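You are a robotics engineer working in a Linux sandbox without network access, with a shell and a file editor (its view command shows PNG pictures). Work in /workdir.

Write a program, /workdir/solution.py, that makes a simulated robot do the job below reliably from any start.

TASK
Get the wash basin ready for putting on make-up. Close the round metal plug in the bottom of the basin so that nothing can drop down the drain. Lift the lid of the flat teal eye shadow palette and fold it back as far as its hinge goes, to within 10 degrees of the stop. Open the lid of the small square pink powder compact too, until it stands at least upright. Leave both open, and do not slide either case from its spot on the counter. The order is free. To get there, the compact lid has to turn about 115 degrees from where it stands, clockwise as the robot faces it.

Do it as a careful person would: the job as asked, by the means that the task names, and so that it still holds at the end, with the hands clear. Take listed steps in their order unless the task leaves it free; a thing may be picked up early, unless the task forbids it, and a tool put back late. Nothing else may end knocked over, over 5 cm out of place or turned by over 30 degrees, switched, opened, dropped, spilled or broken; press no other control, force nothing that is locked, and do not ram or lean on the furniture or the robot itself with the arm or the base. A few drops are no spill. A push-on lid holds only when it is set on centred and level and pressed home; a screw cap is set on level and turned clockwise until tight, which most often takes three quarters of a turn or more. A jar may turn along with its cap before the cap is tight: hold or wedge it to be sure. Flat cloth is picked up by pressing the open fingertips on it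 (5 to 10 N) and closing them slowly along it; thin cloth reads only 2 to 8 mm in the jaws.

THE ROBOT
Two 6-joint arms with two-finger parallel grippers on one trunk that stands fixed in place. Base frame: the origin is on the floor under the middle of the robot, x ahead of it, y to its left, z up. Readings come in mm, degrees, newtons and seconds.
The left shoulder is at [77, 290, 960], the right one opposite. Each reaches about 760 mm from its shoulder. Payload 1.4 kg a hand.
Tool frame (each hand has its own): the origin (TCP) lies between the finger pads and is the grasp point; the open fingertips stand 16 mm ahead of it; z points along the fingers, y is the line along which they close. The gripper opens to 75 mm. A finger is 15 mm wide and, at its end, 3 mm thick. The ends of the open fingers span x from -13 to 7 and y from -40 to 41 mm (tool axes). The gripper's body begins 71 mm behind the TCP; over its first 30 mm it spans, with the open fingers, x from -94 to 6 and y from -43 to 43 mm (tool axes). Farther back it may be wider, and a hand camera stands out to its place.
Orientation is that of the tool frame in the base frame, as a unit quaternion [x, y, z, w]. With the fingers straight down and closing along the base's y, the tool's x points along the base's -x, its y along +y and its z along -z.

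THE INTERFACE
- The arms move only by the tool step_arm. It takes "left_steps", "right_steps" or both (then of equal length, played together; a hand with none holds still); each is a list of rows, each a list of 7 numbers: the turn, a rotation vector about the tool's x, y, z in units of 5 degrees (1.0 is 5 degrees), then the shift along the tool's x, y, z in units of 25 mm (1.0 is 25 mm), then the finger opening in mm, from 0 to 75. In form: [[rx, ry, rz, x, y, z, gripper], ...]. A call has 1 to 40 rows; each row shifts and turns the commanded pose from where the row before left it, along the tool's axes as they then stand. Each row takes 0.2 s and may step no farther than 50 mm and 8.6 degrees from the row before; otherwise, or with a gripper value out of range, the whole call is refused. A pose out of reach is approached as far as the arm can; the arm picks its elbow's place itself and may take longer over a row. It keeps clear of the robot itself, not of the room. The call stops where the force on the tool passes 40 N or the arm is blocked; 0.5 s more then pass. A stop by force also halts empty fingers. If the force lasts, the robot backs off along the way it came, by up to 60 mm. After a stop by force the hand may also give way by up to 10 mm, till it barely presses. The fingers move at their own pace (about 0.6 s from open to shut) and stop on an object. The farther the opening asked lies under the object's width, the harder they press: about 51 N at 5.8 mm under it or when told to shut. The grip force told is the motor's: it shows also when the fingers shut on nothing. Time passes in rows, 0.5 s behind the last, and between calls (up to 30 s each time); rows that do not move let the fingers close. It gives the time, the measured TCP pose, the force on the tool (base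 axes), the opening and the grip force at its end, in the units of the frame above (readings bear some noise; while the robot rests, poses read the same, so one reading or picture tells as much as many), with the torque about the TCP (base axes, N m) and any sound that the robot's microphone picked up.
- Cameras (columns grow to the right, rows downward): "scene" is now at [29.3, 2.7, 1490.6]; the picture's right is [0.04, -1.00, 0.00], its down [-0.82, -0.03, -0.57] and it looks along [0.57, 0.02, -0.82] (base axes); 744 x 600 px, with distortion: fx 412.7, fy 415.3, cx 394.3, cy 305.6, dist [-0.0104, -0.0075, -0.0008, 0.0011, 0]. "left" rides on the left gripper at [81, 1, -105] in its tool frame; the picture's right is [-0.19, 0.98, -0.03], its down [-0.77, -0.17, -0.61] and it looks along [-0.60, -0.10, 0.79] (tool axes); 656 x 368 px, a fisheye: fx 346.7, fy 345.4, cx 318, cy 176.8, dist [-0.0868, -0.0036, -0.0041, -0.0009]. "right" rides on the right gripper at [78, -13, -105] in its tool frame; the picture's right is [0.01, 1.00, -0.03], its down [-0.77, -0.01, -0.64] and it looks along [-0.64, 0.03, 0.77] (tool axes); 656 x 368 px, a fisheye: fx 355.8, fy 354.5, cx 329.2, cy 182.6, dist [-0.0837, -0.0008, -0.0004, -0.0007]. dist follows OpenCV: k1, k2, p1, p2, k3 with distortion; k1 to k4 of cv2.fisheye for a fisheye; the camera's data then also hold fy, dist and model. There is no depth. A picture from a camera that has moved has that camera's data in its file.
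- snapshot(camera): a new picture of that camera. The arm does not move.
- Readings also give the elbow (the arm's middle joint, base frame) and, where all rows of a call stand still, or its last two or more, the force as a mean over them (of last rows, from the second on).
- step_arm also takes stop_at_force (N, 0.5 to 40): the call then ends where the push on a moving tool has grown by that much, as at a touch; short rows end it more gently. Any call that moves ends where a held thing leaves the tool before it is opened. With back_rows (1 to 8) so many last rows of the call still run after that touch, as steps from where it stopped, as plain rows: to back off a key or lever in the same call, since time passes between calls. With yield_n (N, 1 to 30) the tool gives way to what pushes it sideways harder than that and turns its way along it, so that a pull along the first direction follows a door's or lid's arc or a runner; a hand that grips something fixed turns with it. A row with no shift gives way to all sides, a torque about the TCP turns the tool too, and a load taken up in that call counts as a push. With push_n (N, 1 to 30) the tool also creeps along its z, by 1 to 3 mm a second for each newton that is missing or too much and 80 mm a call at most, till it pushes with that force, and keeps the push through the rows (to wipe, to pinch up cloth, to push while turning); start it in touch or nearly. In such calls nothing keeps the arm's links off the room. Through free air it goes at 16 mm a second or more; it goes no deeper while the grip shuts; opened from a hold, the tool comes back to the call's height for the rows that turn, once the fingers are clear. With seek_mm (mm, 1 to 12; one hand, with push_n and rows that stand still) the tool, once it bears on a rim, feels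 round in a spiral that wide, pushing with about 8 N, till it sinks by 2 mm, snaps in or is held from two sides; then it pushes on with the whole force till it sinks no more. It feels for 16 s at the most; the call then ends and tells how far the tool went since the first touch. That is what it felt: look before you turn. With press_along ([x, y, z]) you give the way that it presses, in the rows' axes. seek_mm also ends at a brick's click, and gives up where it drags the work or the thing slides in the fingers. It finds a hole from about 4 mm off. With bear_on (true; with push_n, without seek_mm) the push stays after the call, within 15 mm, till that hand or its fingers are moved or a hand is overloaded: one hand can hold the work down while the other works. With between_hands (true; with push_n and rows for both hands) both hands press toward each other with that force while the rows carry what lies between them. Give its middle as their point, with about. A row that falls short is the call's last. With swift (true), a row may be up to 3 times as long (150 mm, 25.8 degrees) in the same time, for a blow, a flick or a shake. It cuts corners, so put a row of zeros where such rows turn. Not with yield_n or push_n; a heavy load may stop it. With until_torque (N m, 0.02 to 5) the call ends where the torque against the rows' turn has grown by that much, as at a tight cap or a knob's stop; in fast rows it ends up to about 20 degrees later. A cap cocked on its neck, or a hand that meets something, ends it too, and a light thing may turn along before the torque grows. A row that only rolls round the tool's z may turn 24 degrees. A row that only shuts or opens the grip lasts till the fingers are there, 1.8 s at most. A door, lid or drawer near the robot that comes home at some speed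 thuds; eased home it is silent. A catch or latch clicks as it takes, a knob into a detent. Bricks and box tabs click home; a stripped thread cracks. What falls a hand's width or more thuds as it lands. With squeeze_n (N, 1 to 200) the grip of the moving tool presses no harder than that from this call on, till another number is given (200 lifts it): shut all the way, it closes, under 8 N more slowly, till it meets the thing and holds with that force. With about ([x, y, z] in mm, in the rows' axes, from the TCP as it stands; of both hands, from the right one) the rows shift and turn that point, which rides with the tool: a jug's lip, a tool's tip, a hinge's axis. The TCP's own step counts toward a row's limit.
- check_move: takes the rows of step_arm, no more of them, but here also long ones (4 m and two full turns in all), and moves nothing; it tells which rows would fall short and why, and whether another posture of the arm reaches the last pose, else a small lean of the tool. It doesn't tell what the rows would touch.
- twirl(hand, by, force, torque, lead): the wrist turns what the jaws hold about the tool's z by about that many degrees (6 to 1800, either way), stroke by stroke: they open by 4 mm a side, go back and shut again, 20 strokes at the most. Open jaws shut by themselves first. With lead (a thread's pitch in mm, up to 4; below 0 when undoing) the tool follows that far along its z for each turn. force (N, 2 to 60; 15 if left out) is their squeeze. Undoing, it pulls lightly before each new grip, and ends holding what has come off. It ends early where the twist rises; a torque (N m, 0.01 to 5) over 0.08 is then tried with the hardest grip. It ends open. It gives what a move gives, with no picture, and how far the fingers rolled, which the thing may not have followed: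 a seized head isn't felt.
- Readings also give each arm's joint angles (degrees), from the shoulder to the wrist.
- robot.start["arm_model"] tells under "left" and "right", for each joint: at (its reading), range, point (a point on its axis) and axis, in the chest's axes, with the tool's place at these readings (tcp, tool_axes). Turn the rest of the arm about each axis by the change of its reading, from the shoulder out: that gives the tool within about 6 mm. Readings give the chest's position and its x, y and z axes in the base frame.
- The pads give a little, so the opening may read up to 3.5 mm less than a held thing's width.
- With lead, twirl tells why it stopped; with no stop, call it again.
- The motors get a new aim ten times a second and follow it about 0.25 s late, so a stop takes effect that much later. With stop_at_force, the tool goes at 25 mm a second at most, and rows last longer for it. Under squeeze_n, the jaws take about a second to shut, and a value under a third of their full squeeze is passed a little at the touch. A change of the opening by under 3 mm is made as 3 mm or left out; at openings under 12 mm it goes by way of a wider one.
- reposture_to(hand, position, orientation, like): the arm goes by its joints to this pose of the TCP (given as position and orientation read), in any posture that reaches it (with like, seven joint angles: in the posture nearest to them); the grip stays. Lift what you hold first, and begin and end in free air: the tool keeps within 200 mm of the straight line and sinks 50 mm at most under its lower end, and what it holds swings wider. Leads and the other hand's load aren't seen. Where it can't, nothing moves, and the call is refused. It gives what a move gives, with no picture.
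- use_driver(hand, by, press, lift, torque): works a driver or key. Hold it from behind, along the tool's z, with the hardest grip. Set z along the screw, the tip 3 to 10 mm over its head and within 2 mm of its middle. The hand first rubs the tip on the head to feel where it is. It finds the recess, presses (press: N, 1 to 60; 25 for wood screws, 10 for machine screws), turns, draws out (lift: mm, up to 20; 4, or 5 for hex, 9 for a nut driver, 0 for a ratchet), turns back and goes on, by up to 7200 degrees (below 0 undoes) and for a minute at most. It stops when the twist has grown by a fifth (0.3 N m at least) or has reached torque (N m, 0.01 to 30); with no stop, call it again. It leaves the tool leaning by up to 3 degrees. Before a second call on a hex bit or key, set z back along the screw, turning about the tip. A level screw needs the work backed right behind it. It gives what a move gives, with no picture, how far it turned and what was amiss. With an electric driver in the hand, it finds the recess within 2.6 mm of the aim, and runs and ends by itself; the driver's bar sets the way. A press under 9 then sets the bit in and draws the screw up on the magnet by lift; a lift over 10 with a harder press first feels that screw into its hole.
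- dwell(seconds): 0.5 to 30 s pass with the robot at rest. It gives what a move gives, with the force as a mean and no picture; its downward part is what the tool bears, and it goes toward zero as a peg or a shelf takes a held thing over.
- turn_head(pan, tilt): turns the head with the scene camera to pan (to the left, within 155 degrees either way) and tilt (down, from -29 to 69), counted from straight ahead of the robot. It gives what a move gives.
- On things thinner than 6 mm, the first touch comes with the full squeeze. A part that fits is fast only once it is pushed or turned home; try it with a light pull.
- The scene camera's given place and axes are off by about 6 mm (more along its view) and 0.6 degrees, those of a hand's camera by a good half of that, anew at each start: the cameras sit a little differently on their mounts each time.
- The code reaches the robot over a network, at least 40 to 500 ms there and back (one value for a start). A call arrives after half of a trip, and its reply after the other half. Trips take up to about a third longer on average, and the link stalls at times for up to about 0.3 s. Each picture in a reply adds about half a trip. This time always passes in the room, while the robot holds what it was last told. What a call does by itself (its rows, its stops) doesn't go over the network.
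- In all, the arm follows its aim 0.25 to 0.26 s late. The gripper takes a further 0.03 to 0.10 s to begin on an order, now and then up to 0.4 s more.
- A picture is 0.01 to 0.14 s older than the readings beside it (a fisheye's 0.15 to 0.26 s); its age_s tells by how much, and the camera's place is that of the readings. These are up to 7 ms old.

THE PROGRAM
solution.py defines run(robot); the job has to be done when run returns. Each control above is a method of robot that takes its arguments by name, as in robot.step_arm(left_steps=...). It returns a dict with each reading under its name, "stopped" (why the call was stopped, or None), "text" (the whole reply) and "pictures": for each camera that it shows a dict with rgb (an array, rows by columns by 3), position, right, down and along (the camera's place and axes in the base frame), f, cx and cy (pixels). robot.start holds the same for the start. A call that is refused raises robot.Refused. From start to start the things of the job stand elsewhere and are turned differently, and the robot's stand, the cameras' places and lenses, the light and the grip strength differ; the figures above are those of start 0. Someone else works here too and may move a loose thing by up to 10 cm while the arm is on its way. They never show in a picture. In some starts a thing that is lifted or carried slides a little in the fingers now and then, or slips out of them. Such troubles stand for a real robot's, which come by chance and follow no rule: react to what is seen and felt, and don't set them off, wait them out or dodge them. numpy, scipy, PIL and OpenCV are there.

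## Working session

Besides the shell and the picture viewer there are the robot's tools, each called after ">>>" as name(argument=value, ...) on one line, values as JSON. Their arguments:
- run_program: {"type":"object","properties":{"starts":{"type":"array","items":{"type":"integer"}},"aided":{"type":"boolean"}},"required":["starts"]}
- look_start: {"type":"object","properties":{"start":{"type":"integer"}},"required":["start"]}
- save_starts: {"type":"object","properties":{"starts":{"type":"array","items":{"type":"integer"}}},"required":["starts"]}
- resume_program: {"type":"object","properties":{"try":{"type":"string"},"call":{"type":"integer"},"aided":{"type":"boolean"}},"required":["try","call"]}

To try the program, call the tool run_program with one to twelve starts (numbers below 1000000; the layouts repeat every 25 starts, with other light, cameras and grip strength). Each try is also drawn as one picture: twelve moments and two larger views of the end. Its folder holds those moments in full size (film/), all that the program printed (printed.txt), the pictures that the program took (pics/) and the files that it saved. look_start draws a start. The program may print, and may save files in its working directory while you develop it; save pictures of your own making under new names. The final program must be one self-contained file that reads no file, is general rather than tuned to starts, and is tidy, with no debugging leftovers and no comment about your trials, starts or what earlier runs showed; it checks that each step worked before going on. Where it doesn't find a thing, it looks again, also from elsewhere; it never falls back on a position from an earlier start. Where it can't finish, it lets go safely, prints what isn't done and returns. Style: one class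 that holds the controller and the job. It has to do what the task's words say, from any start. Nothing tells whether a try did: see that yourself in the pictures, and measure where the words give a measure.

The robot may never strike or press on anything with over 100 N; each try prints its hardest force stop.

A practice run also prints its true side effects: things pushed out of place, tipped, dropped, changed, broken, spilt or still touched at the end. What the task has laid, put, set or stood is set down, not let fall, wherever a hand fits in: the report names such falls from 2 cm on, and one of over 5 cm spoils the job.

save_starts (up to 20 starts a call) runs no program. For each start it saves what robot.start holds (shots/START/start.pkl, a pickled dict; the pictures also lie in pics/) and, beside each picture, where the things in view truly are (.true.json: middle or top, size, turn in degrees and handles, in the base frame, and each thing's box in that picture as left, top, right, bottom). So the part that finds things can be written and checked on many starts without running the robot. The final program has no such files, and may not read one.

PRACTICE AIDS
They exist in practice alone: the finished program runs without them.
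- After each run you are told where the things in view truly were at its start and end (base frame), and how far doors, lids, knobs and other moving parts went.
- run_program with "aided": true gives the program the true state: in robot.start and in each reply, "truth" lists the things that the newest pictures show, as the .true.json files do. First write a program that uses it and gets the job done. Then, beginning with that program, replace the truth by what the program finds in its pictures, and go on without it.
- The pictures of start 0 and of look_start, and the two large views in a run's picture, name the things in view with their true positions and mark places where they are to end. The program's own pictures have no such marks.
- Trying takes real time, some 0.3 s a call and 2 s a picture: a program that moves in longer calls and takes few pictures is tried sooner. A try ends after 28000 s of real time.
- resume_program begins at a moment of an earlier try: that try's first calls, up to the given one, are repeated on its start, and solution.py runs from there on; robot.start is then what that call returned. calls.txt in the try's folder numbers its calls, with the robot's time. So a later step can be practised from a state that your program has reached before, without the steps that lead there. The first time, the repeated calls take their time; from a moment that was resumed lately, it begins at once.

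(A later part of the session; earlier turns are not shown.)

```bash
cd /workdir; cat src/e_case.py
```

```text
    # ---- gripping a case

    @staticmethod
    def lifting_grips(case):
        if case.kind == "compact":
            choices = [(0, 0, X), (0, 0, Y)]
        else:
            end = CASE_SIZE[case.kind][0] * case.scale / 2 - 10
            choices = product([side * x for x in (22, 36, end) for side in (-1, 1)], (-8, -4, 0, 4, 8), [Y])
        grips = []
        for (x, roll, across), lean, side, deepest in product(choices, range(-60, 61, 4), (1, -1), (12, 9)):
            depth = deepest + abs(lean) / 20 - 1.1 * abs(roll)
            if depth > 5:
                grip = edge_grip(case, x, lean, side, depth, roll=roll, across=across)
                grips.append(changed(grip, cost=grip.cost + 0.5 * abs(roll) + 14 - depth))
        return grips

    @staticmethod
    def lid_places(case):
        end = CASE_SIZE[case.kind][0] * case.scale / 2 - 12
        return product((0,) if case.kind == "compact" else (0, -end / 2, end / 2, -end, end), range(-70, 71, 5), (1, -1))

    def setting_grips(self, case):
        stances = {130: 28, STOP + TIPPED: 0, 103: 6 if case.kind == "compact" else 25, 88: 30, 75: 32, 62: 35, 53: 38, 45: 45}
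        grips = [face_grip(case, *place, stance) for place in self.lid_places(case) for stance in stances]
        return [changed(grip, cost=grip.cost + stances[grip.lid],
                        later=[standing(changed(case, lid=grip.lid), grip.lid, max(0, STOP - grip.lid)) @ grip.frame])
                for grip in grips]

    def spreading_grips(self, case):
        places = list(self.lid_places(case))
        return ([lid_spread(case, *place, stance) for place in places for stance in (44, 50, 56, 63, 70)]
                + [lid_push(case, *place, *way) for place in places for way in product((18, 26, 34, 50), (30, 45))])

    @staticmethod
    def passing_grips(held, up):
        """Pinches on the lid (up = 1) or on the base of a held case that keep clear of the holder's fingers."""
        def cleared(grip):
            return changed(grip, cost=grip.cost + 3 * max(0, 7 - finger_gap(grip.frame, inverse(held.frame))))

        if up < 0:
            places, depth, roll = (-18, 18, -21, 21), 8, 1.5
        else:
            places, depth, roll = ((-22, 22), 6.5, 2) if held.kind == "palette" else ((0,), 7, -2)
        return [min((cleared(edge_grip(held, x, lean, side, depth, up, roll)) for x in places), key=lambda grip: grip.cost)
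                for lean, side in product((-34, -17, 17, 34), (1, -1))]

    def best_grip(self, frame, grips, hands=HANDS):
        """The hand and the grip that suit a case in this pose best; without any, the score is minus infinity."""
        best = SimpleNamespace(score=-np.inf)
        for grip, hand in product(sorted(grips, key=lambda grip: grip.cost), hands):
            postures = [joints_for(hand, frame @ tool) for tool in (grip.frame, *grip.later[-1:])]
            slack = min(self.slack(q) for q in postures)
            score = min(slack, 25) - 2 * max(0, 14 - slack) - grip.cost
            if slack > 3 and score > best.score:
                gap = min(self.clearance(hand, q) for q in postures)
                score -= max(0, 35 - gap) + 5 * max(0, 19 - gap)
                if gap > 0 and score > best.score and all(self.slack(joints_for(hand, frame @ tool)) > 2 for tool in grip.way):
                    best = changed(grip, hand=hand, score=score)
        return best

    def approach(self, case, grip, any_lid=False):
        """Follows a grip's way in, steering by the hand's camera. Returns the case as last seen."""
        def placed(tool):
            return case.frame @ lid_swing(case, case.lid - grip.lid if grip.part in ("lid", "faces") else 0) @ tool

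        if grip.score == -np.inf:
            raise RuntimeError(f"the {case.kind} is out of the fingers' reach")
        hand, planned = grip.hand, case
        self.opening[hand] = 75.0
        start = stand_off(case, grip)
        self.travel(hand, self.posture(hand, case.frame @ start))
        case = self.track(hand, case, FAR, least=0.4, any_lid=any_lid)
        if self.held and abs(case.lid - grip.lid) > 20:
            self.held[OTHER[hand]].lid = case.lid
            raise LidMisjudged("the lid doesn't stand as expected")
        self.homes.setdefault(case.kind, planned)
        self.opening[hand] = grip.opening
        outward = grip.normal @ grip.frame[:3, :3]
        self.exits[hand] = outward + unit(EYE - TIP)
        for share in (0.2, 0.65) if grip.rise > 10 else (0, 0.3, 0.65):
            self.settle(hand, placed((1 - share) * start + share * grip.way[0]), tries=2, within=4, mm=15)
            case = self.track(hand, case, NEAR)
        self.untouched, way, index = (self.seen, case), [*grip.way, grip.way[-1]], 0
        for _ in range(3 * len(way)):
            target = placed(way[index])
            along = unit(np.cross(target[:3, 1], target[:3, :3] @ outward))
            target[:3, 3] += along * np.clip((apply(self.tool(hand), TIP) - apply(target, TIP)) @ along, -1, 1)
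            self.settle(hand, target, tries=3, mm=4)
            case = self.track(hand, case, NEAR)
            miss = apply(inverse(placed(way[index])) @ self.tool(hand), TIP) - TIP
            index = 0 if miss @ outward > 5.5 and grip.part != "none" else index + 1
            if index >= len(way) - (np.linalg.norm(miss) < 3):
                return case
        raise RuntimeError(f"the {hand} fingers don't get round the {case.kind}")

    def take(self, case, grip, any_lid=False):
        """Pinches the case. Returns where it stood before it was touched, as this arm reads it."""
        case, hand = self.approach(case, grip, any_lid), grip.hand
        expected = grip.span * case.scale
        width = self.grip(hand, max(0, expected - 9), squeeze_n=20) + 0.4
        if width < expected - 6:
            self.grip(hand, grip.opening)
            self.settle(hand, self.tool(hand) @ pose(-6 * unit(self.exits[hand])), tries=2, mm=4)
            width = self.grip(hand, max(0, expected - 9), squeeze_n=20) + 0.4
        if abs(width - expected) > 2.5 + 0.04 * expected * (not self.held):
            raise RuntimeError(f"the {hand} hand has missed the {case.kind}")
        if not self.held and not case.lid:
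            case = rescaled(self.seen, case, width / grip.span)
        width = self.grip(hand, 0, squeeze_n=200)
        self.held[hand] = changed(case, frame=inverse(self.tool(hand)) @ case.frame, grip=grip, width=width)
        self.review(hand)
        return rescaled(*self.untouched, case.scale).frame

    def review(self, hand, swing=3):
        """Looks how the case lies in the hand. Only a hand on the lid's faces sees how far it is open."""
        held = self.held[hand]
        if held.grip.part == "faces":
            self.held[hand], spread = clamped(held, swing)
            case = self.track(hand, self.carried(hand), spread, least=0)
        else:
            case = changed(self.track(hand, self.carried(hand), NEAR, least=0), lid=held.lid)
        self.held[hand] = changed(case, frame=inverse(self.tool(hand)) @ case.frame)
        return self.held[hand]

    def carried(self, hand):
        return changed(self.held[hand], frame=self.tool(hand) @ self.held[hand].frame)

    def release(self, hand):
        """Lets go of what the hand holds, if anything, and draws the fingers away from the work."""
        self.grip(hand, self.held.pop(hand).grip.opening if hand in self.held else 75)
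        self.withdraw(hand)

    def withdraw(self, hand):
        if hand in self.exits:
            away = self.aim[hand] @ pose(70 * unit(self.exits.pop(hand)))
            self.move(hand, *[chain(hand, self.posture(hand, tool))[0] for tool in self.line(hand, away, mm=10)])

    def lift(self, hand, height=40):
        start, aim = self.tool(hand), self.aim[hand]
        self.move(hand, pose(50 * Z) @ aim, mm=5)
        if self.tool(hand)[2, 3] < start[2, 3] + 12:
            self.move(hand, aim)
            self.release(hand)
            raise RuntimeError("the case doesn't come off the counter")
        self.move(hand, pose((height - 30) * Z) @ self.aim[hand] @ pose(-20 * Z), mm=10)

    def set_down(self, hand, home, stance):
        """Stands the case on a spot, front edge first and its lid at this angle to the counter, and lets go."""
        def over(height, droop=0):
            return pose(height * Z) @ home @ standing(held, stance, droop) @ inverse(held.frame)

        held = self.held[hand]
        self.travel(hand, self.posture(hand, over(42, max(0, held.lid - stance)) @ pose(30 * unit(EYE - TIP))))
        held = self.review(hand, swing=12)
        pivot, droop = apply(held.frame, hinge(held)), max(0, held.lid - stance)
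        self.settle(hand, over(14, droop), pivot)
        for angle in np.arange(droop, 10, -12):
            self.settle(hand, over(2, angle), pivot, tries=1, mm=3)
        for height in (-3, -9, -15):
            self.settle(hand, over(height), pivot, tries=1, mm=2)
            if apply(self.tool(hand), pivot)[2] > apply(over(height), pivot)[2] + 3.5:
                break
        self.lids[held.kind] = min(stance, held.lid, STOP)
        self.release(hand)

    # ---- working with both hands

    def meeting(self, holder, held, grips, swing):
        """The other hand's best grip on a held case, with the posture in which the holder offers it."""
        hand = OTHER[holder]
        now = np.r_[self.joints(holder), self.joints(hand)]

        def stations(grip):
            hold, half = inverse(held.frame), lid_swing(held, swing / 2)
            away = pose(35 * grip.normal) @ grip.frame @ pose(35 * unit(EYE - TIP))
            return [(hold, grip.frame), (inverse(half) @ hold, half @ grip.frame),
                    (hold, stand_off(held, grip)), (inverse(half) @ hold, half @ away)]

        def merit(frame, index, floor):
            score = -grips[index].cost - from_box(frame[:3, 3], [320, -150, 980], [450, 150, 1200])
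            score -= 60 * (held.lid > 30) * max(0, -0.1 - (frame @ turn(X, -swing / 2))[2, 2])
            postures, ease = [], 30
            for side, tool in zip((holder, hand) * 4, np.concatenate(tools[index])):
                q = joints_for(side, frame @ tool)
                ease = min(ease, self.slack(q), 82 - abs(q[4] - 90), 165 - q[2])
                postures.append((side, q))
                if score + 1.5 * ease < floor:
                    return -np.inf
            score += 1.5 * ease - 0.02 * np.abs(np.r_[postures[0][1], postures[1][1]] - now).sum()
            if score > floor:
                gap = min(sphere_gap(self.spheres(*a), self.spheres(*b)) for a, b in zip(postures[::2], postures[1::2]))
                score += min(0, gap - 25) + min(0, *(self.clearance(*item) - 50 for item in postures))
            return score

        tools, found = [stations(grip) for grip in grips], [(-100, pose(), 0)] * 4
        for rotation in Rotation.random(2500, self.chance).as_matrix():
            frame = pose(self.chance.uniform([330, -120, 990], [440, 120, 1180]), rotation)
            found += [(merit(frame, index, found[3][0]), frame, index) for index in range(len(grips))]
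            found = sorted(found, key=lambda item: -item[0])[:4]
        for size, rank in product(np.linspace(1, 0.2, 150), range(4)):
            score, frame, index = found[rank]
            frame = nudge(size * self.chance.normal(size=6) * np.repeat([20, 10], 3), frame[:3, 3]) @ frame
            found[rank] = max(found[rank], (merit(frame, index, score), frame, index), key=lambda item: item[0])
        score, frame, index = max(found, key=lambda item: item[0])
        return changed(grips[index], hand=hand, score=score, offer=joints_for(holder, frame @ inverse(held.frame)))

    def base_grips(self, held, setting):
        """Pinches on the base, the dearer the worse the other hand can reach the lid's faces later on."""
        grips, faces = self.passing_grips(held, -1), [face_grip(held, *setting.place, AJAR)]
        for grip in grips:
            ajar = changed(held, frame=inverse(grip.frame), lid=AJAR)
            grip.cost += max(0, 20 - self.meeting(OTHER[setting.hand], ajar, faces, STOP - AJAR).score)
        return grips

    def join(self, holder, grips, swing=0, any_lid=False):
        """The free hand takes one of these grips on the case that the holder has."""
        grip = self.meeting(holder, self.held[holder], grips, swing)
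        if grip.score + grip.cost < -15:
            raise RuntimeError("the hands find no place to meet")
        self.travel(grip.hand, PARKED)
        self.travel(holder, grip.offer)
        self.review(holder)
        self.take(self.carried(holder), grip, any_lid)

    def unfold(self, upper, degrees):
        """Turns the lid, which the upper hand holds, and the base apart."""
        paths = {}
        for hand in HANDS:
            held, end = self.held[hand], degrees / 2 if hand == upper else -degrees / 2
            paths[hand] = [self.aim[hand] @ held.frame @ lid_swing(held, angle) @ inverse(held.frame) for angle in np.linspace(0, end, 20)]
        for held in self.held.values():
            held.lid += degrees
        self.held[upper].frame = self.held[upper].frame @ lid_swing(self.held[upper], -degrees)
        if self.follow(paths):
            raise RuntimeError("the hands were stopped while turning the lid")

    def open_in_hands(self, setting):
        """One hand holds the base of the lifted case while the other turns the lid, and ends up carrying the case by it."""
        upper, lower, unsure = setting.hand, OTHER[setting.hand], False
        for _ in range(14):
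            if not self.held:
                raise RuntimeError("the case has slipped from the fingers")
            try:
                if upper in self.held and self.held[upper].grip.part == "faces":
                    self.release(lower)
                    return self.travel(lower, PARKED)
                if lower not in self.held:
                    self.release(lower)
                    self.join(upper, self.base_grips(self.review(upper), setting), any_lid=unsure)
                self.release(upper)
                held = self.review(lower)
                if held.lid < 35:
                    self.join(lower, self.passing_grips(held, 1), AJAR - held.lid, unsure)
                    self.unfold(upper, AJAR - self.held[upper].lid)
                else:
                    self.join(lower, [face_grip(held, *setting.place, held.lid)], STOP - held.lid, unsure)
                    self.unfold(upper, STOP - 2 - self.held[upper].lid)
                unsure = False
            except RuntimeError as trouble:
                print(f"Trying again, as {trouble}.")
                unsure = not isinstance(trouble, LidMisjudged)
        raise RuntimeError("the hands don't get the lid open")
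```

```bash
cd /workdir; cat src/g_run.py
```

```text
    # ---- turning the palette

    def pushing_rotations(self, case, step):
        """Turns of the tool, in the base frame, with the fingers slanting down toward a case."""
        angles = list(product(range(-30, 31, step), range(110, 161, 5), range(-90, 91, 15)))
        toward = axes(Z, case.frame[:3, 3] - shoulder(self.nearer_hand(case)))
        return toward @ Rotation.from_euler("ZYZ", angles, degrees=True).as_matrix()

    def turning_plan(self, case, spot, degrees, ease):
        """The cost and the first of up to three pushes that turn the palette by an angle and keep it on its spot."""
        def stray(before, frame):
            left = apply(inverse(self.room) @ frame, corners)[:, 1]
            out, way = np.linalg.norm(frame[:2, 3] - [spot[:2], before[:2, 3]], axis=1)
            return 4 + 0.2 * way + max(0, out - 18) ** 2 / 8 + max(0, left.max() - 346) + 2 * max(0, 240 - left.mean())

        corners = np.r_[CASE_SIZE[case.kind], 0] * case.scale / 2 * list(product((-1, 1), (-1, 1), [0]))
        away = unit((spot - shoulder(self.nearer_hand(case)))[:2])
        pushes, plans = [push for sixths in range(1, 7) for push in rim_pushes(case, degrees * sixths / 6)], []
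        for plan in (plan for count in (1, 2, 3) for plan in product(pushes, repeat=count)):
            if abs(sum(push.degrees for push in plan) - degrees) < 0.1:
                frames = list(accumulate([case.frame] + [push.motion for push in plan], np.matmul))
                offset = frames[-1][:2, 3] - spot[:2]
                plans.append((sum(map(stray, frames, frames[1:])) + 0.4 * np.linalg.norm(offset) + max(0, offset @ away), plan, frames))
        best = (np.inf, None)
        for cost, plan, frames in sorted(plans, key=lambda item: item[0]):
            for push, *ends in zip(plan, frames, frames[1:]):
                for frame in ends:
                    if cost < min(best[0], 120):
                        tip = apply(frame, push.point + push.outward * (5 + 12 * max(0, frame[:2, :3] @ push.outward @ away)))
                        cost += 0.4 * max(0, 15 - ease(*(tip[:2] / 8).round() * 8))
            if cost < min(best[0], 120):
                best = cost, plan[0]
        return best

    def swivel(self, case):
        """Turns the palette on its spot if the jaws can't get across it as it lies. Returns it as it then lies."""
        def score(frame):
            return self.best_grip(frame, grips, [hand]).score

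        @cache
        def ease(x, y):
            pokes = [side_push(rotation, 6, LID_TOP * Z, ORIGIN, []) for rotation in self.pushing_rotations(case, 30)]
            return self.best_grip(pose([x, y, spot[2]]), pokes, [hand]).score

        grips, hand = self.lifting_grips(case), self.nearer_hand(case)
        spot, senses = self.homes.get(case.kind, case).frame[:3, 3], (1, -1)
        for count in range(8):
            if case.kind == "compact" or score(case.frame) > (-8 - 2 * count if count else -22):
                break
            plans, home = [(np.inf, None)], pose(spot, case.frame[:3, :3])
            for sense in senses:
                worth, angle = max((score(home @ turn(Z, sense * angle)) - angle, angle) for angle in range(10, 91, 5))
                if worth > -100:
                    plans.append(self.turning_plan(case, spot, sense * (angle + 4), ease))
            push = min(plans, key=lambda plan: plan[0])[1]
            if push is None:
                break
            senses = [np.sign(push.degrees)]
            motions = [turn(Z, angle, push.pivot) for angle in np.linspace(0, push.degrees, 5)[1:]]
            ways = product(case.frame[:3, :3].T @ self.pushing_rotations(case, 15), (6, 11))
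            grip = self.best_grip(case.frame, [side_push(*way, push.point, push.outward, motions) for way in ways], [hand])
            frame = self.approach(case, grip).frame
            for tool in grip.later:
                self.settle(hand, frame @ tool, tries=2, within=3, mm=4)
            self.move(hand, pose(30 * Z) @ self.aim[hand], mm=8)
            self.withdraw(hand)
            self.travel(hand, PARKED)
            found = self.spot(case.kind)
            case = changed(found, frame=found.frame @ turn(Z, 180 * (found.frame[:3, 1] @ case.frame[:3, 1] < 0)))
        return case

    # ---- the job

    def pick_up(self, kind):
        """Lifts a shut case. Returns the grip for setting it down again and its spot as that arm reads it."""
        case = self.swivel(self.inspect(kind))
        home = self.homes.get(kind, case).frame
        lifting, setting = max(([self.best_grip(case.frame, self.lifting_grips(case), [hand]),
                                 self.best_grip(home, self.setting_grips(case), [hand])] for hand in HANDS),
                               key=lambda pair: pair[0].score + pair[1].score)
        if setting.score == -np.inf:
            raise RuntimeError("no hand could set it down open")
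        spot = self.take(case, lifting)
        self.lift(lifting.hand)
        return setting, spot @ inverse(case.frame) @ home

    def straighten(self, case):
        """Lifts the open case by its lid and sets it on its spot anew."""
        error = inverse(case.frame) @ self.homes[case.kind].frame
        grip = self.best_grip(case.frame, [face_grip(case, *place, case.lid) for place in self.lid_places(case)])
        self.take(case, grip)
        spot = self.carried(grip.hand).frame @ nudge(0.8 * np.r_[error[:3, 3], twist(error)])
        self.lift(grip.hand, 20 + STOP - case.lid)
        self.review(grip.hand, swing=30)
        self.set_down(grip.hand, spot, case.lid + TIPPED / 2)

    def spread(self, case):
        """Turns the half-open lid farther back with the fingers between it and the base."""
        grip = self.best_grip(case.frame, self.spreading_grips(case))
        case, hand = self.approach(case, grip), grip.hand
        for tool, opening in zip(grip.later, grip.openings):
            self.settle(hand, case.frame @ tool, tries=2, mm=4)
            self.grip(hand, opening)
        self.exits[hand] = unit(EYE - TIP) + 0.7 * lid_swing(case, STOP / 2)[:3, 1] @ tool[:3, :3]
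        self.grip(hand, max(0, opening - 10))
        self.withdraw(hand)
        fits = [self.track(hand, changed(case, lid=lid), 1.5 * NEAR, least=0) for lid in np.linspace(case.lid, STOP - 2, 3)]
        self.lids[case.kind] = min(fits, key=lambda fit: fit.miss).lid

    def open_case(self, kind):
        if self.lids.get(kind, 0) < 25:
            setting, spot = self.pick_up(kind)
            self.open_in_hands(setting)
            self.set_down(setting.hand, spot, setting.lid)
        for attempt in range(6):
            home = self.homes[kind]
            case = self.from_above(changed(home, lid=self.lids[kind]))
            error, self.lids[kind] = inverse(case.frame) @ home.frame, case.lid
            if max(np.linalg.norm(error[:2, 3]), abs(twist(error)[2])) > 14 + attempt:
                self.straighten(case)
            elif case.lid < OPEN_ENOUGH[kind]:
                self.spread(case)
            else:
                return
        raise RuntimeError("it doesn't stay wide open on its spot")

    def lay_down(self, hand):
        """Lays a case that can't be opened on its spot, else in the bowl, in whatever way the hand can."""
        held = self.held[hand]
        home = self.homes[held.kind].frame
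        places = (home, pose(self.room[:3, 3] - (PLUG_DEPTH - 15) * Z, home[:3, :3]))
        for place, tilt, yaw in product(places, (0, 180, 60, -60, 120, -120), sorted(range(-180, 180, 15), key=abs)):
            frame = place @ turn(Z, yaw) @ turn(X, tilt)
            frame[2, 3] += place[2, 3] + 10 - case_spheres(changed(held, frame=frame))[:, 2].min()
            postures = [joints_for(hand, pose(height * Z) @ frame @ inverse(held.frame)) for height in (0, 50)]
            if all(self.slack(q) > 6 and self.clearance(hand, q) > 15 for q in postures):
                return self.set_down(hand, frame, held.lid)
        raise RuntimeError(f"there is no place to lay the {held.kind} down")

    def clear_hands(self):
        for hand in sorted(HANDS, key=lambda side: (side in self.held, side in self.held and self.held[side].grip.part != "base")):
            if list(self.held) == [hand]:
                self.lay_down(hand)
            self.release(hand)
            self.travel(hand, PARKED)

    def attempt(self, name, step, *arguments):
        """Tries a step up to three times and leaves the hands clear. Tells whether it is done."""
        for tries_left in (2, 1, 0):
            try:
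                try:
                    step(*arguments)
                finally:
                    self.clear_hands()
                return True
            except (RuntimeError, self.robot.Refused) as trouble:
                print(f"{'Trying again' if tries_left else 'Not done'}: {name}, as {trouble}.")
        return False

    def work(self):
        if self.attempt("finding the plug and the cases, and so the whole job", self.survey):
            self.attempt("closing the plug", self.close_plug)
            for kind in ("compact", "palette"):
                self.attempt(f"opening the {kind}", self.open_case, kind)


def run(robot):
    Basin(robot).work()
```

```bash
cd /workdir; cat src/c_robot.py src/d_job.py src/f_plug.py
```

```text
class LidMisjudged(RuntimeError):
    """A look has shown the lid at another angle than was planned for."""


class Basin:
    """The controller and the job."""

    def __init__(self, robot):
        self.robot = robot
        self.state = dict(robot.start)
        self.aim = {hand: self.tool(hand) for hand in HANDS}
        self.opening = {hand: 75.0 for hand in HANDS}
        self.way = {hand: np.zeros(6) for hand in HANDS}
        self.mount = {}
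        self.held = {}
        self.seen = self.first_view = self.untouched = self.room = None
        self.bottle_front = 20
        self.homes = {}
        self.lids = {}
        self.exits = {}
        self.chance = np.random.default_rng(0)

    # ---- readings

    def tool(self, hand):
        return pose(self.state[hand + "_position"], Rotation.from_quat(self.state[hand + "_orientation"]).as_matrix())

    def joints(self, hand):
        read = np.delete(self.state[hand + "_joint angles"], 2)
        return read + np.clip(joints_for(hand, self.tool(hand)) - read, -0.3, 0.3) / 3

    def width(self, hand):
        return self.state[hand + "_gripper_width"]

    def lag(self, hand):
        """How far each joint stays behind its aim."""
        return joints_for(hand, self.aim[hand]) - self.joints(hand)

    def check_holds(self):
        lost = [self.held.pop(hand) for hand, held in list(self.held.items()) if self.width(hand) < 0.6 * held.width]
        if lost:
            raise RuntimeError(f"the {lost[0].kind} has slipped from a hand")

    def look(self, name):
        self.state.update(self.robot.snapshot(camera=name))
        shot = self.state["pictures"][name]
        u, _, v = np.linalg.svd(np.column_stack([shot["right"], shot["down"], shot["along"]]))
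        camera = self.tool(name) @ self.mount[name] if name in self.mount else pose(shot["position"], u @ v)
        matrix = np.array([[shot["f"], 0, shot["cx"]], [0, shot["fy"], shot["cy"]], [0, 0, 1]])
        self.seen = SimpleNamespace(rgb=np.asarray(shot["rgb"], np.float32), camera=camera, matrix=matrix,
                                    dist=np.array(shot["dist"], float), fisheye=shot["model"] == "fisheye")
        return self.seen

    # ---- motion

    def follow(self, paths, **options):
        """Plays a list of poses for each hand named. Returns why it stopped early, or None."""
        count = max(len(path) for path in paths.values())
        for first in range(0, count, 40):
            steps, aims = {}, {}
            for hand, path in paths.items():
                aims[hand], steps[hand + "_steps"] = self.aim[hand], []
                for index in range(first, min(count, first + 40)):
                    target = path[min(index, len(path) - 1)]
                    change = inverse(aims[hand]) @ target
                    steps[hand + "_steps"].append(np.r_[twist(change) / 5, change[:3, 3] / 25, self.opening[hand]].tolist())
                    turned = joints_for(hand, target) - joints_for(hand, aims[hand])
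                    aims[hand], self.way[hand] = target, np.clip(self.way[hand] + turned / JOINT_PLAY, -1, 1)
            self.state.update(self.robot.step_arm(**steps, **options))
            self.aim.update(aims)
            reason = self.state["stopped"] or ("out of reach" if "out of reach" in self.state["text"] else None)
            if reason:
                self.aim.update({hand: self.tool(hand) for hand in paths})
            self.check_holds()
            if reason:
                return reason
        return None

    def line(self, hand, *targets, mm=25, degrees=6):
        """Poses on straight lines from the hand's aim through the targets."""
        start, path = self.aim[hand], []
        for target in targets:
            shift, spun = target[:3, 3] - start[:3, 3], twist(target @ inverse(start))
            count = int(max(np.linalg.norm(shift) / mm, np.linalg.norm(spun) / degrees)) + 1
            path += [nudge(np.r_[shift, spun] * step / count, start[:3, 3]) @ start for step in range(1, count + 1)]
            start = target
        return path

    def sweep(self, hand, *postures):
        """Poses that take the joints evenly from the hand's aim through the postures."""
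        start, path = joints_for(hand, self.aim[hand]), []
        for posture in postures:
            count = int(np.abs(posture - start).max() / 5) + 1
            path += [chain(hand, q)[0] for q in np.linspace(start, posture, count + 1)[1:]]
            start = posture
        return self.line(hand, *path, mm=48, degrees=8.4)

    def move(self, hand, *targets, mm=25, degrees=6, **options):
        return self.follow({hand: self.line(hand, *targets, mm=mm, degrees=degrees)}, **options)

    def grip(self, hand, opening, **options):
        self.opening[hand] = float(opening)
        self.follow({hand: [self.aim[hand]] * 2}, **options)
        return self.width(hand)

    @staticmethod
    def loaded(hand, tool, force):
        """The aim at which the soft arm, staying in this pose, exerts a force with its fingertips."""
        q = joints_for(hand, tool)
        return chain(hand, q + np.degrees(force @ jacobian(hand, q, TIP)[:3] / JOINT_STIFFNESS))[0]

    def settle(self, hand, target, point=TIP, tries=4, within=1.5, mm=8):
        """Brings a tool point to its place in the target pose, leaving the last millimetres to the light joints."""
        goal, wanted = apply(target, point), self.posture(hand, target, point)
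        for _ in range(tries):
            q, here = self.joints(hand), apply(self.tool(hand), point)
            change = wanted - q
            coarse = np.linalg.norm(goal - here) > 9 or abs(change[1:4].sum()) > 3.5 or np.abs(change[[0, 4, 5]]).max() > 4
            change *= np.abs(change) > ([0.35, 0.5, 0, 0, 0, 0.4] if coarse else [0.5, 90, 90, 90, 0, 0.6])
            rest = goal - here - apply(chain(hand, q + change)[0], point) + apply(chain(hand, q)[0], point)
            light = np.radians(jacobian(hand, q + change, point)[:3]) * [0, 0, 1, 1, 1, 0]
            change += light.T @ np.linalg.solve(light @ light.T + 0.3 * np.eye(3), rest - 0.3 * (not coarse) * (goal - here))
            lead = self.lag(hand) + JOINT_PLAY * (np.sign(change) - self.way[hand]) * (np.abs(change) > 0.5)
            lead = np.clip(lead, -MOST_LEAD, MOST_LEAD)
            count = int(max(np.linalg.norm(goal - here) / mm, np.abs(change).max() / 4)) + 1
            postures = [q + lead + change * min(1, step / count) for step in range(1, count + 2)]
            eased = postures[-1] - JOINT_PLAY * np.eye(6)[1] * (np.sign(change[1]) or self.way[hand][1])
            path = [chain(hand, posture)[0] for posture in postures + [eased, eased]]
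            if self.move(hand, *path, mm=45) or "leant" in self.state["text"]:
                raise RuntimeError(f"the {hand} arm is in something's way")
            if np.linalg.norm(apply(self.tool(hand), point) - goal) < within:
                return

    # ---- planning

    @staticmethod
    def spheres(hand, posture):
        """Centres and radii of spheres that cover the arm down to the gripper's body."""
        tool, points, directions = chain(hand, posture)
        motor = apply(pose(points[4], axes(-MIRROR[hand] * directions[4], directions[3])), list(product((-17, 17), (-17, 17), [81])))
        centres = np.vstack([apply(tool, HAND_SPHERES[:, :3]), motor, np.linspace(points[2], points[3], 5)])
        return centres, np.r_[HAND_SPHERES[:, 3], [16] * 4, 50, [42] * 4]

    def room_gap(self, points):
        """Distance of points from the robot's table, the walls and the fittings behind the bowl."""
        p = apply(inverse(self.room), points)
        taps = from_box(p, [60, -115, 0], [220, 60, 95])
        shelf = from_box(p, [135, -270, 215], [220, -85, 440])
        bottle = from_box(p, [self.bottle_front, -250, 0], [220, -155, 185])
        switches = from_box(p, [-290, 315, 360], [-190, 340, 440])
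        table = from_box(points, [-200, -520, 880], [200, 520, 922])
        return np.min([340 - p[:, 1], 205 - p[:, 0], taps, shelf, bottle, switches, table], axis=0)

    def clearance(self, hand, posture):
        """The arm's distance from the room; the counter, whose height is seen best, counts as 15 mm lower."""
        centres, radii = self.spheres(hand, posture)
        p = apply(inverse(self.room), centres)
        p[:, 2] += PLUG_DEPTH * np.maximum(0, 1 - (((p[:, :2] - [-22, 10]) / [130, 200]) ** 2).sum(1)) ** 0.75
        counter = from_box(p, [-240, -285, -800], [220, 340, 0])
        return (np.minimum(self.room_gap(centres), 15 + np.where(counter > 0, counter, p[:, 2])) - radii).min()

    @staticmethod
    def slack(posture):
        """Degrees left to the nearest joint limit, or millimetres to the stretched arm."""
        bend = posture[2] - STRAIGHT_ELBOW
        return min((posture - JOINT_RANGE[:, 0]).min(), (JOINT_RANGE[:, 1] - posture).min(), bend * abs(bend) / 51)

    def posture(self, hand, target, point=TIP):
        """The joints for a pose. Where it is just out of reach, the tool tilts about a point, mostly in the jaws' plane."""
        def tilted(x):
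            return joints_for(hand, target @ nudge(np.r_[ORIGIN, x * [0.25, 1, 0.25]], point))

        x = least_squares(lambda x: np.r_[x / 5, max(0, 5 - self.slack(tilted(x)))], ORIGIN).x
        if self.slack(tilted(x)) < 1 or np.linalg.norm(x) > 30:
            raise RuntimeError("a pose is out of reach")
        return tilted(x)

    def viewpoints(self, hand, target, distance=230):
        """Postures from which the hand's camera sees a point, the best first."""
        found = []
        for azimuth, elevation, roll, more in product(range(0, 360, 20), (40, 50, 60, 70), (-60, -30, 0, 30, 60), (0, 60)):
            sight = spin(2, np.radians(azimuth)) @ spin(1, np.radians(elevation)) @ X
            rotation = axes(sight, -Z) @ spin(2, np.radians(roll)) @ spin(1, np.radians(45))
            posture = joints_for(hand, pose(target - (distance + more) * sight - rotation @ EYE, rotation))
            if self.slack(posture) > 6 and self.clearance(hand, posture) > 35:
                found.append((0.15 * abs(roll) + 0.15 * more + 0.05 * abs(posture[5]) - elevation, posture))
        return [posture for _, posture in sorted(found, key=lambda item: item[0])]

    def tip_spheres(self, hand, posture):
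        """Centres and radii of spheres that cover the fingers and what they hold."""
        balls = np.vstack([FINGER_SPHERES] + ([case_spheres(self.held[hand])] if hand in self.held else []))
        return apply(chain(hand, posture)[0], balls[:, :3]), balls[:, 3]

    def route(self, hand, goal):
        """Postures that lead to a goal, by a detour where the room or the other arm is in the way."""
        def parts(side, posture):
            return [np.concatenate(both) for both in zip(self.spheres(side, posture), self.tip_spheres(side, posture))]

        def margins(posture):
            centres, radii = self.tip_spheres(hand, posture)
            free = (np.minimum(self.room_gap(centres), centres[:, 2] - self.room[2, 3] - 70) - radii).min()
            upright = (chain(hand, posture)[0] @ held.frame)[2, 2] if held and held.grip.part == "faces" else 1
            return self.clearance(hand, posture), free, sphere_gap(parts(hand, posture), other), 40 + 50 * upright

        def risk(stations):
            gaps = np.array([margins(q) for a, b in zip(stations, stations[1:]) for q in np.linspace(a, b, 10)])
            gone = np.cumsum(np.repeat(np.abs(np.diff(stations, axis=0)).max(1), 10) / 9 * (np.arange(len(gaps)) % 10 > 0))[:, None]
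            wanted = np.minimum(np.minimum(gaps[0] + 0.5 * gone, gaps[-1] + 0.5 * (gone[-1] - gone)), 40)
            return (wanted - gaps).max()

        held, other = self.held.get(hand), parts(OTHER[hand], self.joints(OTHER[hand]))
        best, least = np.linspace(self.joints(hand), goal, 4), np.inf
        for attempt in range(250):
            trial = best.copy()
            if attempt:
                trial[1:3] += self.chance.uniform() * (self.chance.normal(0, 14, (2, 6)) + self.chance.uniform(0, 0.4) * (PARKED - best[1:3]))
                trial[1:3] = np.clip(trial[1:3], JOINT_RANGE[:, 0] + [14, 14, 25, 14, 14, 14], JOINT_RANGE[:, 1] - 14)
            cost = risk(trial)
            if cost < least - 1:
                best, least = trial, cost
            if least < 4:
                break
        return best[1:]

    def travel(self, hand, goal):
        for _ in range(3):
            if np.abs(goal - self.joints(hand)).max() < 2:
                return
            reason = self.follow({hand: self.sweep(hand, *self.route(hand, goal))})
            if reason and "force" in reason:
                break
            if not reason:
                # In free air a large lag can only mean that the aim on record has drifted from the robot's own.
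                self.aim[hand] = chain(hand, self.joints(hand) + np.clip(self.lag(hand), -MOST_LEAD / 2, MOST_LEAD / 2))[0]
                return
        raise RuntimeError(f"the {hand} arm was stopped on its way")

    # ---- finding things

    def spot(self, kind):
        """Finds a shut case with the head's camera, turning the head and the arms aside if need be."""
        for attempt, pan in enumerate((None, 15, 45, -15)):
            if pan is not None:
                self.state.update(self.robot.turn_head(pan=pan, tilt=52))
            if attempt > 1:
                self.follow({hand: self.sweep(hand, PARKED - [0, 0, 8 * attempt, 0, 0, 0]) for hand in HANDS})
            view = self.look("scene")
            case = spot_case(view, kind, USUAL_COUNTER_HEIGHT)
            if case is not None:
                return changed(case, tab=tab_evidence(view, case))
        raise RuntimeError(f"the {kind} is nowhere to be seen")

    def survey(self):
        """Sets the room's frame: over the plug on the counter's level, x toward the taps."""
        self.calibrate()
        palette, compact = (self.spot(kind).frame[:3, 3] for kind in CASE_SIZE)
        view = self.first_view = self.seen
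        plug, clearness = spot_plug(view, (palette + compact) / 2 - PLUG_DEPTH * Z, 230)
        if clearness < 0.025:
            raise RuntimeError("the plug is nowhere to be seen")
        heading = edge_heading(view, plug + PLUG_DEPTH * Z)
        turns = [spin(2, heading + quarter * np.pi / 2) for quarter in range(4)]
        self.room = pose(plug + PLUG_DEPTH * Z, max(turns, key=lambda r: r[:, 1] @ (palette - compact)))
        self.bottle_front = max(20, apply(inverse(self.room), compact)[0] + 55)

    def calibrate(self):
        """Raises the hands and finds how their cameras sit, from the fingertips against changing backgrounds."""
        views = {hand: [] for hand in HANDS}
        for swing in (60, 45, 30, 15, 0):
            self.follow({hand: self.sweep(hand, PARKED + [0, 0, 0, swing, 0, 0]) for hand in HANDS})
            for hand in HANDS:
                views[hand].append(self.look(hand))
        for hand, (*others, view) in views.items():
            light = np.percentile([each.rgb.max(-1) for each in (*others, view)], 75, axis=0)
            self.mount[hand] = fit_mount(view, light, inverse(self.tool(hand)) @ view.camera)

    def track(self, name, case, spread, least=0.3, any_lid=False):
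        """The case as a new picture shows it; the columns of spread are the changes that are to be expected."""
        view, spread = self.look(name), spread * np.r_[np.ones(6), bool(case.lid)]
        rough = match_case(view, case, spread, any_lid) if case.lid or any_lid or spread.max() > 5 else case
        fit = fit_case(view, rough, np.clip(spread, -5, 5), (5, 3, 3) if rough.lid else (12, 6, 4, 3))
        if fit.support < 0.7 and rough is case:
            other = fit_case(view, match_case(view, case, 2 * spread), spread, (8, 4, 3))
            fit = other if other.miss < fit.miss - 0.15 else fit
        if fit.support < least:
            raise RuntimeError(f"the {name} camera has lost the {case.kind}")
        return fit

    @staticmethod
    def nearer_hand(case):
        return min(HANDS, key=lambda hand: np.linalg.norm(case.frame[:3, 3] - shoulder(hand)))

    def inspect(self, kind):
        """Finds a case and, from close by, the side that bears its tab."""
        case = self.spot(kind)
        centre = apply(case.frame, LID_TOP * Z)
        hand = self.nearer_hand(case)
        postures, tab = self.viewpoints(hand, centre), case.tab
        for _ in range(4):
            if not postures:
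                break
            self.travel(hand, postures[0])
            close = self.track(hand, case, FAR, least=0.5)
            tab = tab + tab_evidence(self.seen, close)
            if np.diff(np.sort(tab))[-1] > 0.12:
                break
            eyes = [apply(chain(hand, q)[0], EYE) for q in postures]
            postures = [q for q, eye in zip(postures, eyes) if np.linalg.norm(eye - eyes[0]) > 50]
        self.travel(hand, PARKED)
        if np.linalg.norm(self.spot(kind).frame[:3, 3] - case.frame[:3, 3]) > 5:
            raise RuntimeError(f"the {kind} has been moved")
        return changed(case, frame=case.frame @ turn(Z, 90 * np.argmax(tab)))

    def from_above(self, case):
        """The case where the head's camera sees it on the counter, with the arms out of the way."""
        for hand in HANDS:
            self.travel(hand, PARKED)
        return self.track("scene", case, ON_COUNTER, least=0.15)


    # ---- the plug

    def pointing(self, point):
        """The hand and the turn of its tool that suit pressing down on a point best."""
        best = (-np.inf, None, None)
        for lean, hand, azimuth, roll in product(range(15, 61, 5), HANDS, range(-90, 91, 15), range(-180, 180, 10)):
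            rotation = spin(2, np.radians(azimuth)) @ spin(1, np.radians(180 - lean)) @ spin(2, np.radians(roll))
            score = -0.4 * lean - 0.6 * np.degrees(np.arccos(rotation[2] @ unit(EYE - TIP)))
            if score + 95 > best[0]:
                shifts = (ORIGIN, 40 * Z, 20 * Z - 70 * rotation[:, 2])
                postures = [joints_for(hand, pose(point - rotation @ TIP + shift, rotation)) for shift in shifts]
                slack = min(self.slack(q) for q in postures)
                if slack > 3:
                    gap = min(self.clearance(hand, q) for q in postures)
                    score += 1.5 * min(slack, 35) + min(gap, 40) + 2 * min(0, gap - 30)
                    best = max(best, (score, hand, rotation), key=lambda item: item[0])
        if best[1] is None:
            raise RuntimeError("the plug is out of reach")
        return best[1:]

    def press_down(self, hand, target, force):
        """Lowers the fingertips over a pose until they touch, presses and lifts them. Returns the level they got to."""
        self.settle(hand, pose(40 * Z) @ target, tries=3)
        for height in range(24, -41, -8):
            self.settle(hand, pose(height * Z) @ target, tries=1, mm=4)
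            if apply(self.tool(hand), TIP)[2] > apply(target, TIP)[2] + height + 11:
                break
        self.move(hand, *[self.loaded(hand, self.tool(hand), -force * Z)] * 2, mm=5)
        level = apply(self.tool(hand), TIP)[2]
        self.move(hand, self.tool(hand), pose(45 * Z) @ self.tool(hand), mm=12)
        return level

    def close_plug(self):
        """Presses on the plug with shut fingertips until the head's camera sees that it has gone all the way down."""
        centre = self.room[:3, 3] - PLUG_DEPTH * Z
        (hand, rotation), cap, drops = self.pointing(centre), centre + PLUG_TRAVEL * Z, [0]
        self.opening[hand] = 0.0
        for force in (7, 12, 18, 26):
            for height, back in ((50, 90), (20, 70)):
                self.travel(hand, self.posture(hand, pose(centre + height * Z, rotation) @ pose(-back * Z - TIP)))
                plug = fit_plug(self.look(hand), centre)
                if plug.clearness < 0.7:
                    raise RuntimeError(f"the {hand} camera doesn't make out the plug")
                # Until the bowl has been touched, the flange's size helps to tell how far off it is.
                eye = self.seen.camera[:3, 3]
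                centre = eye + (plug.centre - eye) / plug.scale ** (0.4 * (len(drops) == 1))
            centre[2] = self.press_down(hand, pose(centre, rotation) @ pose(-TIP), force)
            self.move(hand, self.aim[hand] @ pose(-80 * Z))
            self.travel(hand, PARKED)
            drops.append(cap_drop(self.first_view, self.look("scene"), cap))
            if drops[-1] > PLUG_TRAVEL - 1.2 or PLUG_TRAVEL / 2 < drops[-1] < drops[-2] + 0.7:
                return
        raise RuntimeError("the plug doesn't stay down")
```

```bash
cd /workdir; cat src/dbg.py dev/j6.py dev/j8.py dev/j9.py; cat dev/tr
```

```text
import pickle,time,traceback
np.set_printoptions(precision=1,suppress=True,linewidth=200)
_print=print
def print(*a,file=None):
    _print(*a,file=Dev.F) if not Dev.F.closed else _print(*a)
class Spy:
    def __init__(s,r): s.r=r;s.start=r.start;s.Refused=r.Refused;s.n=0;s.truth={};s.first={};s.note(r.start)
    def note(s,res):
        for t in res.get('truth',[]) or []:
            n=t['name']
            if n=='compact lid': n='plid' if np.linalg.norm(np.subtract(t['handles'][0],t['pivot']))>65 else 'clid'
            s.truth[n]=dict(t,n=s.n);s.first.setdefault(n,t)
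    def __getattr__(s,k):
        def f(**a):
            res=getattr(s.r,k)(**a);s.n+=1;s.note(res)
            for l in res['text'].split('\n'):
                if k!='snapshot' and l.strip() and not l.startswith(('left_','right_','time_s','chest','head','stops so')) and 'allow a turn' not in l: print(s.n,'TEXT',l[:150])
            return res
        return f
class Dev(Basin):
    F=open('track.txt','w');LOG=[];VIEWS=[];MARKS={}
    def follow(s,paths,**k):
        r=Basin.follow(s,paths,**k)
        for h in paths: s.LOG.append(dict(n=s.robot.n,t=s.state['time_s'],h=h,aim=s.aim[h],tool=s.tool(h),q=s.joints(h),lag=s.lag(h),g=s.width(h),stop=r))
        return r
    def look(s,name):
        v=Basin.look(s,name)
        s.VIEWS.append(dict(v.__dict__,name=name,rgb=v.rgb.astype(np.uint8),n=s.robot.n,truth=dict(s.robot.truth),tools={h:s.tool(h) for h in HANDS},widths={h:s.width(h) for h in HANDS}))
        return v
    def track(s,h,case,*a,**k):
        try: f=Basin.track(s,h,case,*a,**k)
        finally: s.VIEWS[-1]['guess']=vars(case)
        s.VIEWS[-1]['fit']=vars(f);T=inverse(f.frame)@(s.tool(h) if h in HANDS else case.frame@pose(-TIP));y=T[:3,1]*np.sign(T[np.argmax(np.abs(T[:3,1])),1]);t=s.robot.truth.get(f.kind[0]+'lid',{})
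        print(s.robot.n,h[0],f'sup {f.support:.2f} k{f.scale:.3f} L{f.lid:.0f}',apply(T,TIP),'y',np.degrees(y).round().astype(int),h in HANDS and s.width(h),t.get('now'),file=s.F)
        return f
    def take(s,case,grip,*a,**k):
        T=getattr(grip,'frame',np.eye(4));print('TAKE',case.kind,getattr(grip,'hand',0),apply(T,TIP),T[:3,2]*100,'score',np.round(grip.score))
        return Basin.take(s,case,grip,*a,**k)
    def set_down(s,h,home,stance):
        s.mark('down%d'%s.robot.n,args=(h,home,stance));k=s.held[h].kind
        Basin.set_down(s,h,home,stance);print('DOWN',k,round(stance))
    def where(s,k):
        t=s.robot.truth.get(k[0]+'lid');t0=s.robot.first.get(k[0]+'lid')
        if not t: return ''
        c=[np.add(x['pivot'],np.cross(Z,x['axis'])*CASE_SIZE[k][1]/2) for x in (t0,t)]
        return 'true %.0f off %s yaw %.0f'%(t['now'],(c[1]-c[0]).round(),np.degrees(np.arctan2(np.cross(t0['axis'],t['axis'])[2],np.dot(t0['axis'],t['axis']))))
    def from_above(s,case):
        f=Basin.from_above(s,case);e=inverse(case.frame)@f.frame
        print('SEEN',f.kind,'lid %.0f'%f.lid,(f.frame-case.frame)[:2,3].round(),twist(e)[2].round(),s.where(f.kind));return f
    def turning_plan(s,case,spot,deg,ease):
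        h=s.homes.get(case.kind,case).frame;r=Basin.turning_plan(s,case,spot,deg,ease)
        print('AT',(case.frame-h)[:2,3].round(),twist(inverse(h)@case.frame)[2].round(),s.where(case.kind))
        if r[1]: f=case.frame@r[1].motion;print('  PLAN',deg,'cost %.0f'%r[0],r[1].point[:2].round(),'to',(f-h)[:2,3].round(),twist(inverse(h)@f)[2].round())
        return r
    def approach(s,case,grip,*a):
        if hasattr(grip,'openings'): print('  WAY',apply(grip.frame,TIP),grip.frame[:3,2]*100,grip.openings[-1],'score %.0f'%grip.score)
        return Basin.approach(s,case,grip,*a)
    def spread(s,case):
        s.mark('spread%d'%s.robot.n,args=(case,));print('SPREAD');Basin.spread(s,case)
    def open_in_hands(s,setting):
        s.mark('up%d'%s.robot.n,args=(setting,));print('SETTING',setting.place,setting.lid,round(setting.score));return Basin.open_in_hands(s,setting)
    def survey(s):
        Basin.survey(s)
        if 'tip-out tray' in s.robot.truth: e=inverse(s.true_room())@s.room;print('ROOM',e[:3,3],twist(e)[2].round(1))
        s.mark('plug')
    def press_down(s,h,target,force):
        r=Basin.press_down(s,h,target,force);print('PRESS',h,force,'aim',apply(target,TIP),'level %.0f'%r);return r
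    def open_case(s,kind):
        s.mark(kind);return Basin.open_case(s,kind)
    def mark(s,tag,**extra):
        print('MARK',tag,s.robot.n,s.state['time_s'])
        s.MARKS[tag]=(s.state['time_s'],pickle.dumps(dict({k:v for k,v in s.__dict__.items() if k not in('robot','state','seen')},**extra)))
    def true_room(s):
        T=s.robot.truth;o=np.array(T['basin stopper']['centre'],float);v=np.array(T['tip-out tray']['axis'],float);v=unit(v*np.sign(v[1]))
        return pose(o+97*Z,np.column_stack([np.cross(v,Z),v,Z]))
    def tell(s,*names):
        print('     true',*[' '.join(f'{k} {t[k]}' for k in('centre','now','yaw','tilt') if k in t)+' |' for t in(s.robot.truth.get(n,{}) for n in names)])
def run(robot):
    b=Dev(Spy(robot))
    if 'RESUME' in globals(): b.__dict__.update(pickle.loads(RESUME))
    try: job(b)
    except Exception: print(''.join(l for l in traceback.format_exc().splitlines(True)[-9:] if '^^' not in l))
    pickle.dump(dict(log=b.LOG,marks=b.MARKS),open('log.pkl','wb'));pickle.dump(b.VIEWS,open('views.pkl','wb'));b.F.close();print(' '*3000)
_drop=cap_drop
def cap_drop(*a):
    r=_drop(*a);print('DROP',r);return r
def job(b):
    b.work()
def job(b):
    b.survey()
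    b.attempt("palette", b.open_case, "palette")
def job(b):
    b.survey()
    case=b.swivel(b.inspect('palette'))
    grip=b.best_grip(case.frame,b.lifting_grips(case));h=grip.hand
    print('GRIP',apply(grip.frame,TIP),grip.frame[:3,2]*100,grip.score)
    b.mark('grip',args=(case,grip))
    grip=changed(grip,way=grip.way[:-2])
    case=b.approach(case,grip);print(b.where('palette'))
    T=b.tool(h)
    for f in (3,8):
        b.move(h,*[b.loaded(h,T,-f*Z)]*2,mm=5);case=b.track(h,case,NEAR)
    b.move(h,*[b.loaded(h,b.tool(h),-2*Z)]*2,mm=5)
    print(b.grip(h,60,squeeze_n=20),b.grip(h,0,squeeze_n=200));case=b.track(h,case,NEAR)
    f=inverse(b.tool(h))@case.frame
    b.move(h,pose(30*Z)@b.tool(h),mm=5);b.track(h,changed(case,frame=b.tool(h)@f),FAR);print(b.where('palette'))
#!/bin/sh
# tr RUN [all]: the dev log of each start of a run
cd /workdir; for D in $(ls -d runs/$1*); do echo "== $D $(tail -1 $D/calls.txt)"; if [ -n "$2" ]; then cat $D/track.txt; else grep -v ' sup \|^MARK\|^TAKE' $D/track.txt; fi | cut -c1-200; done
```

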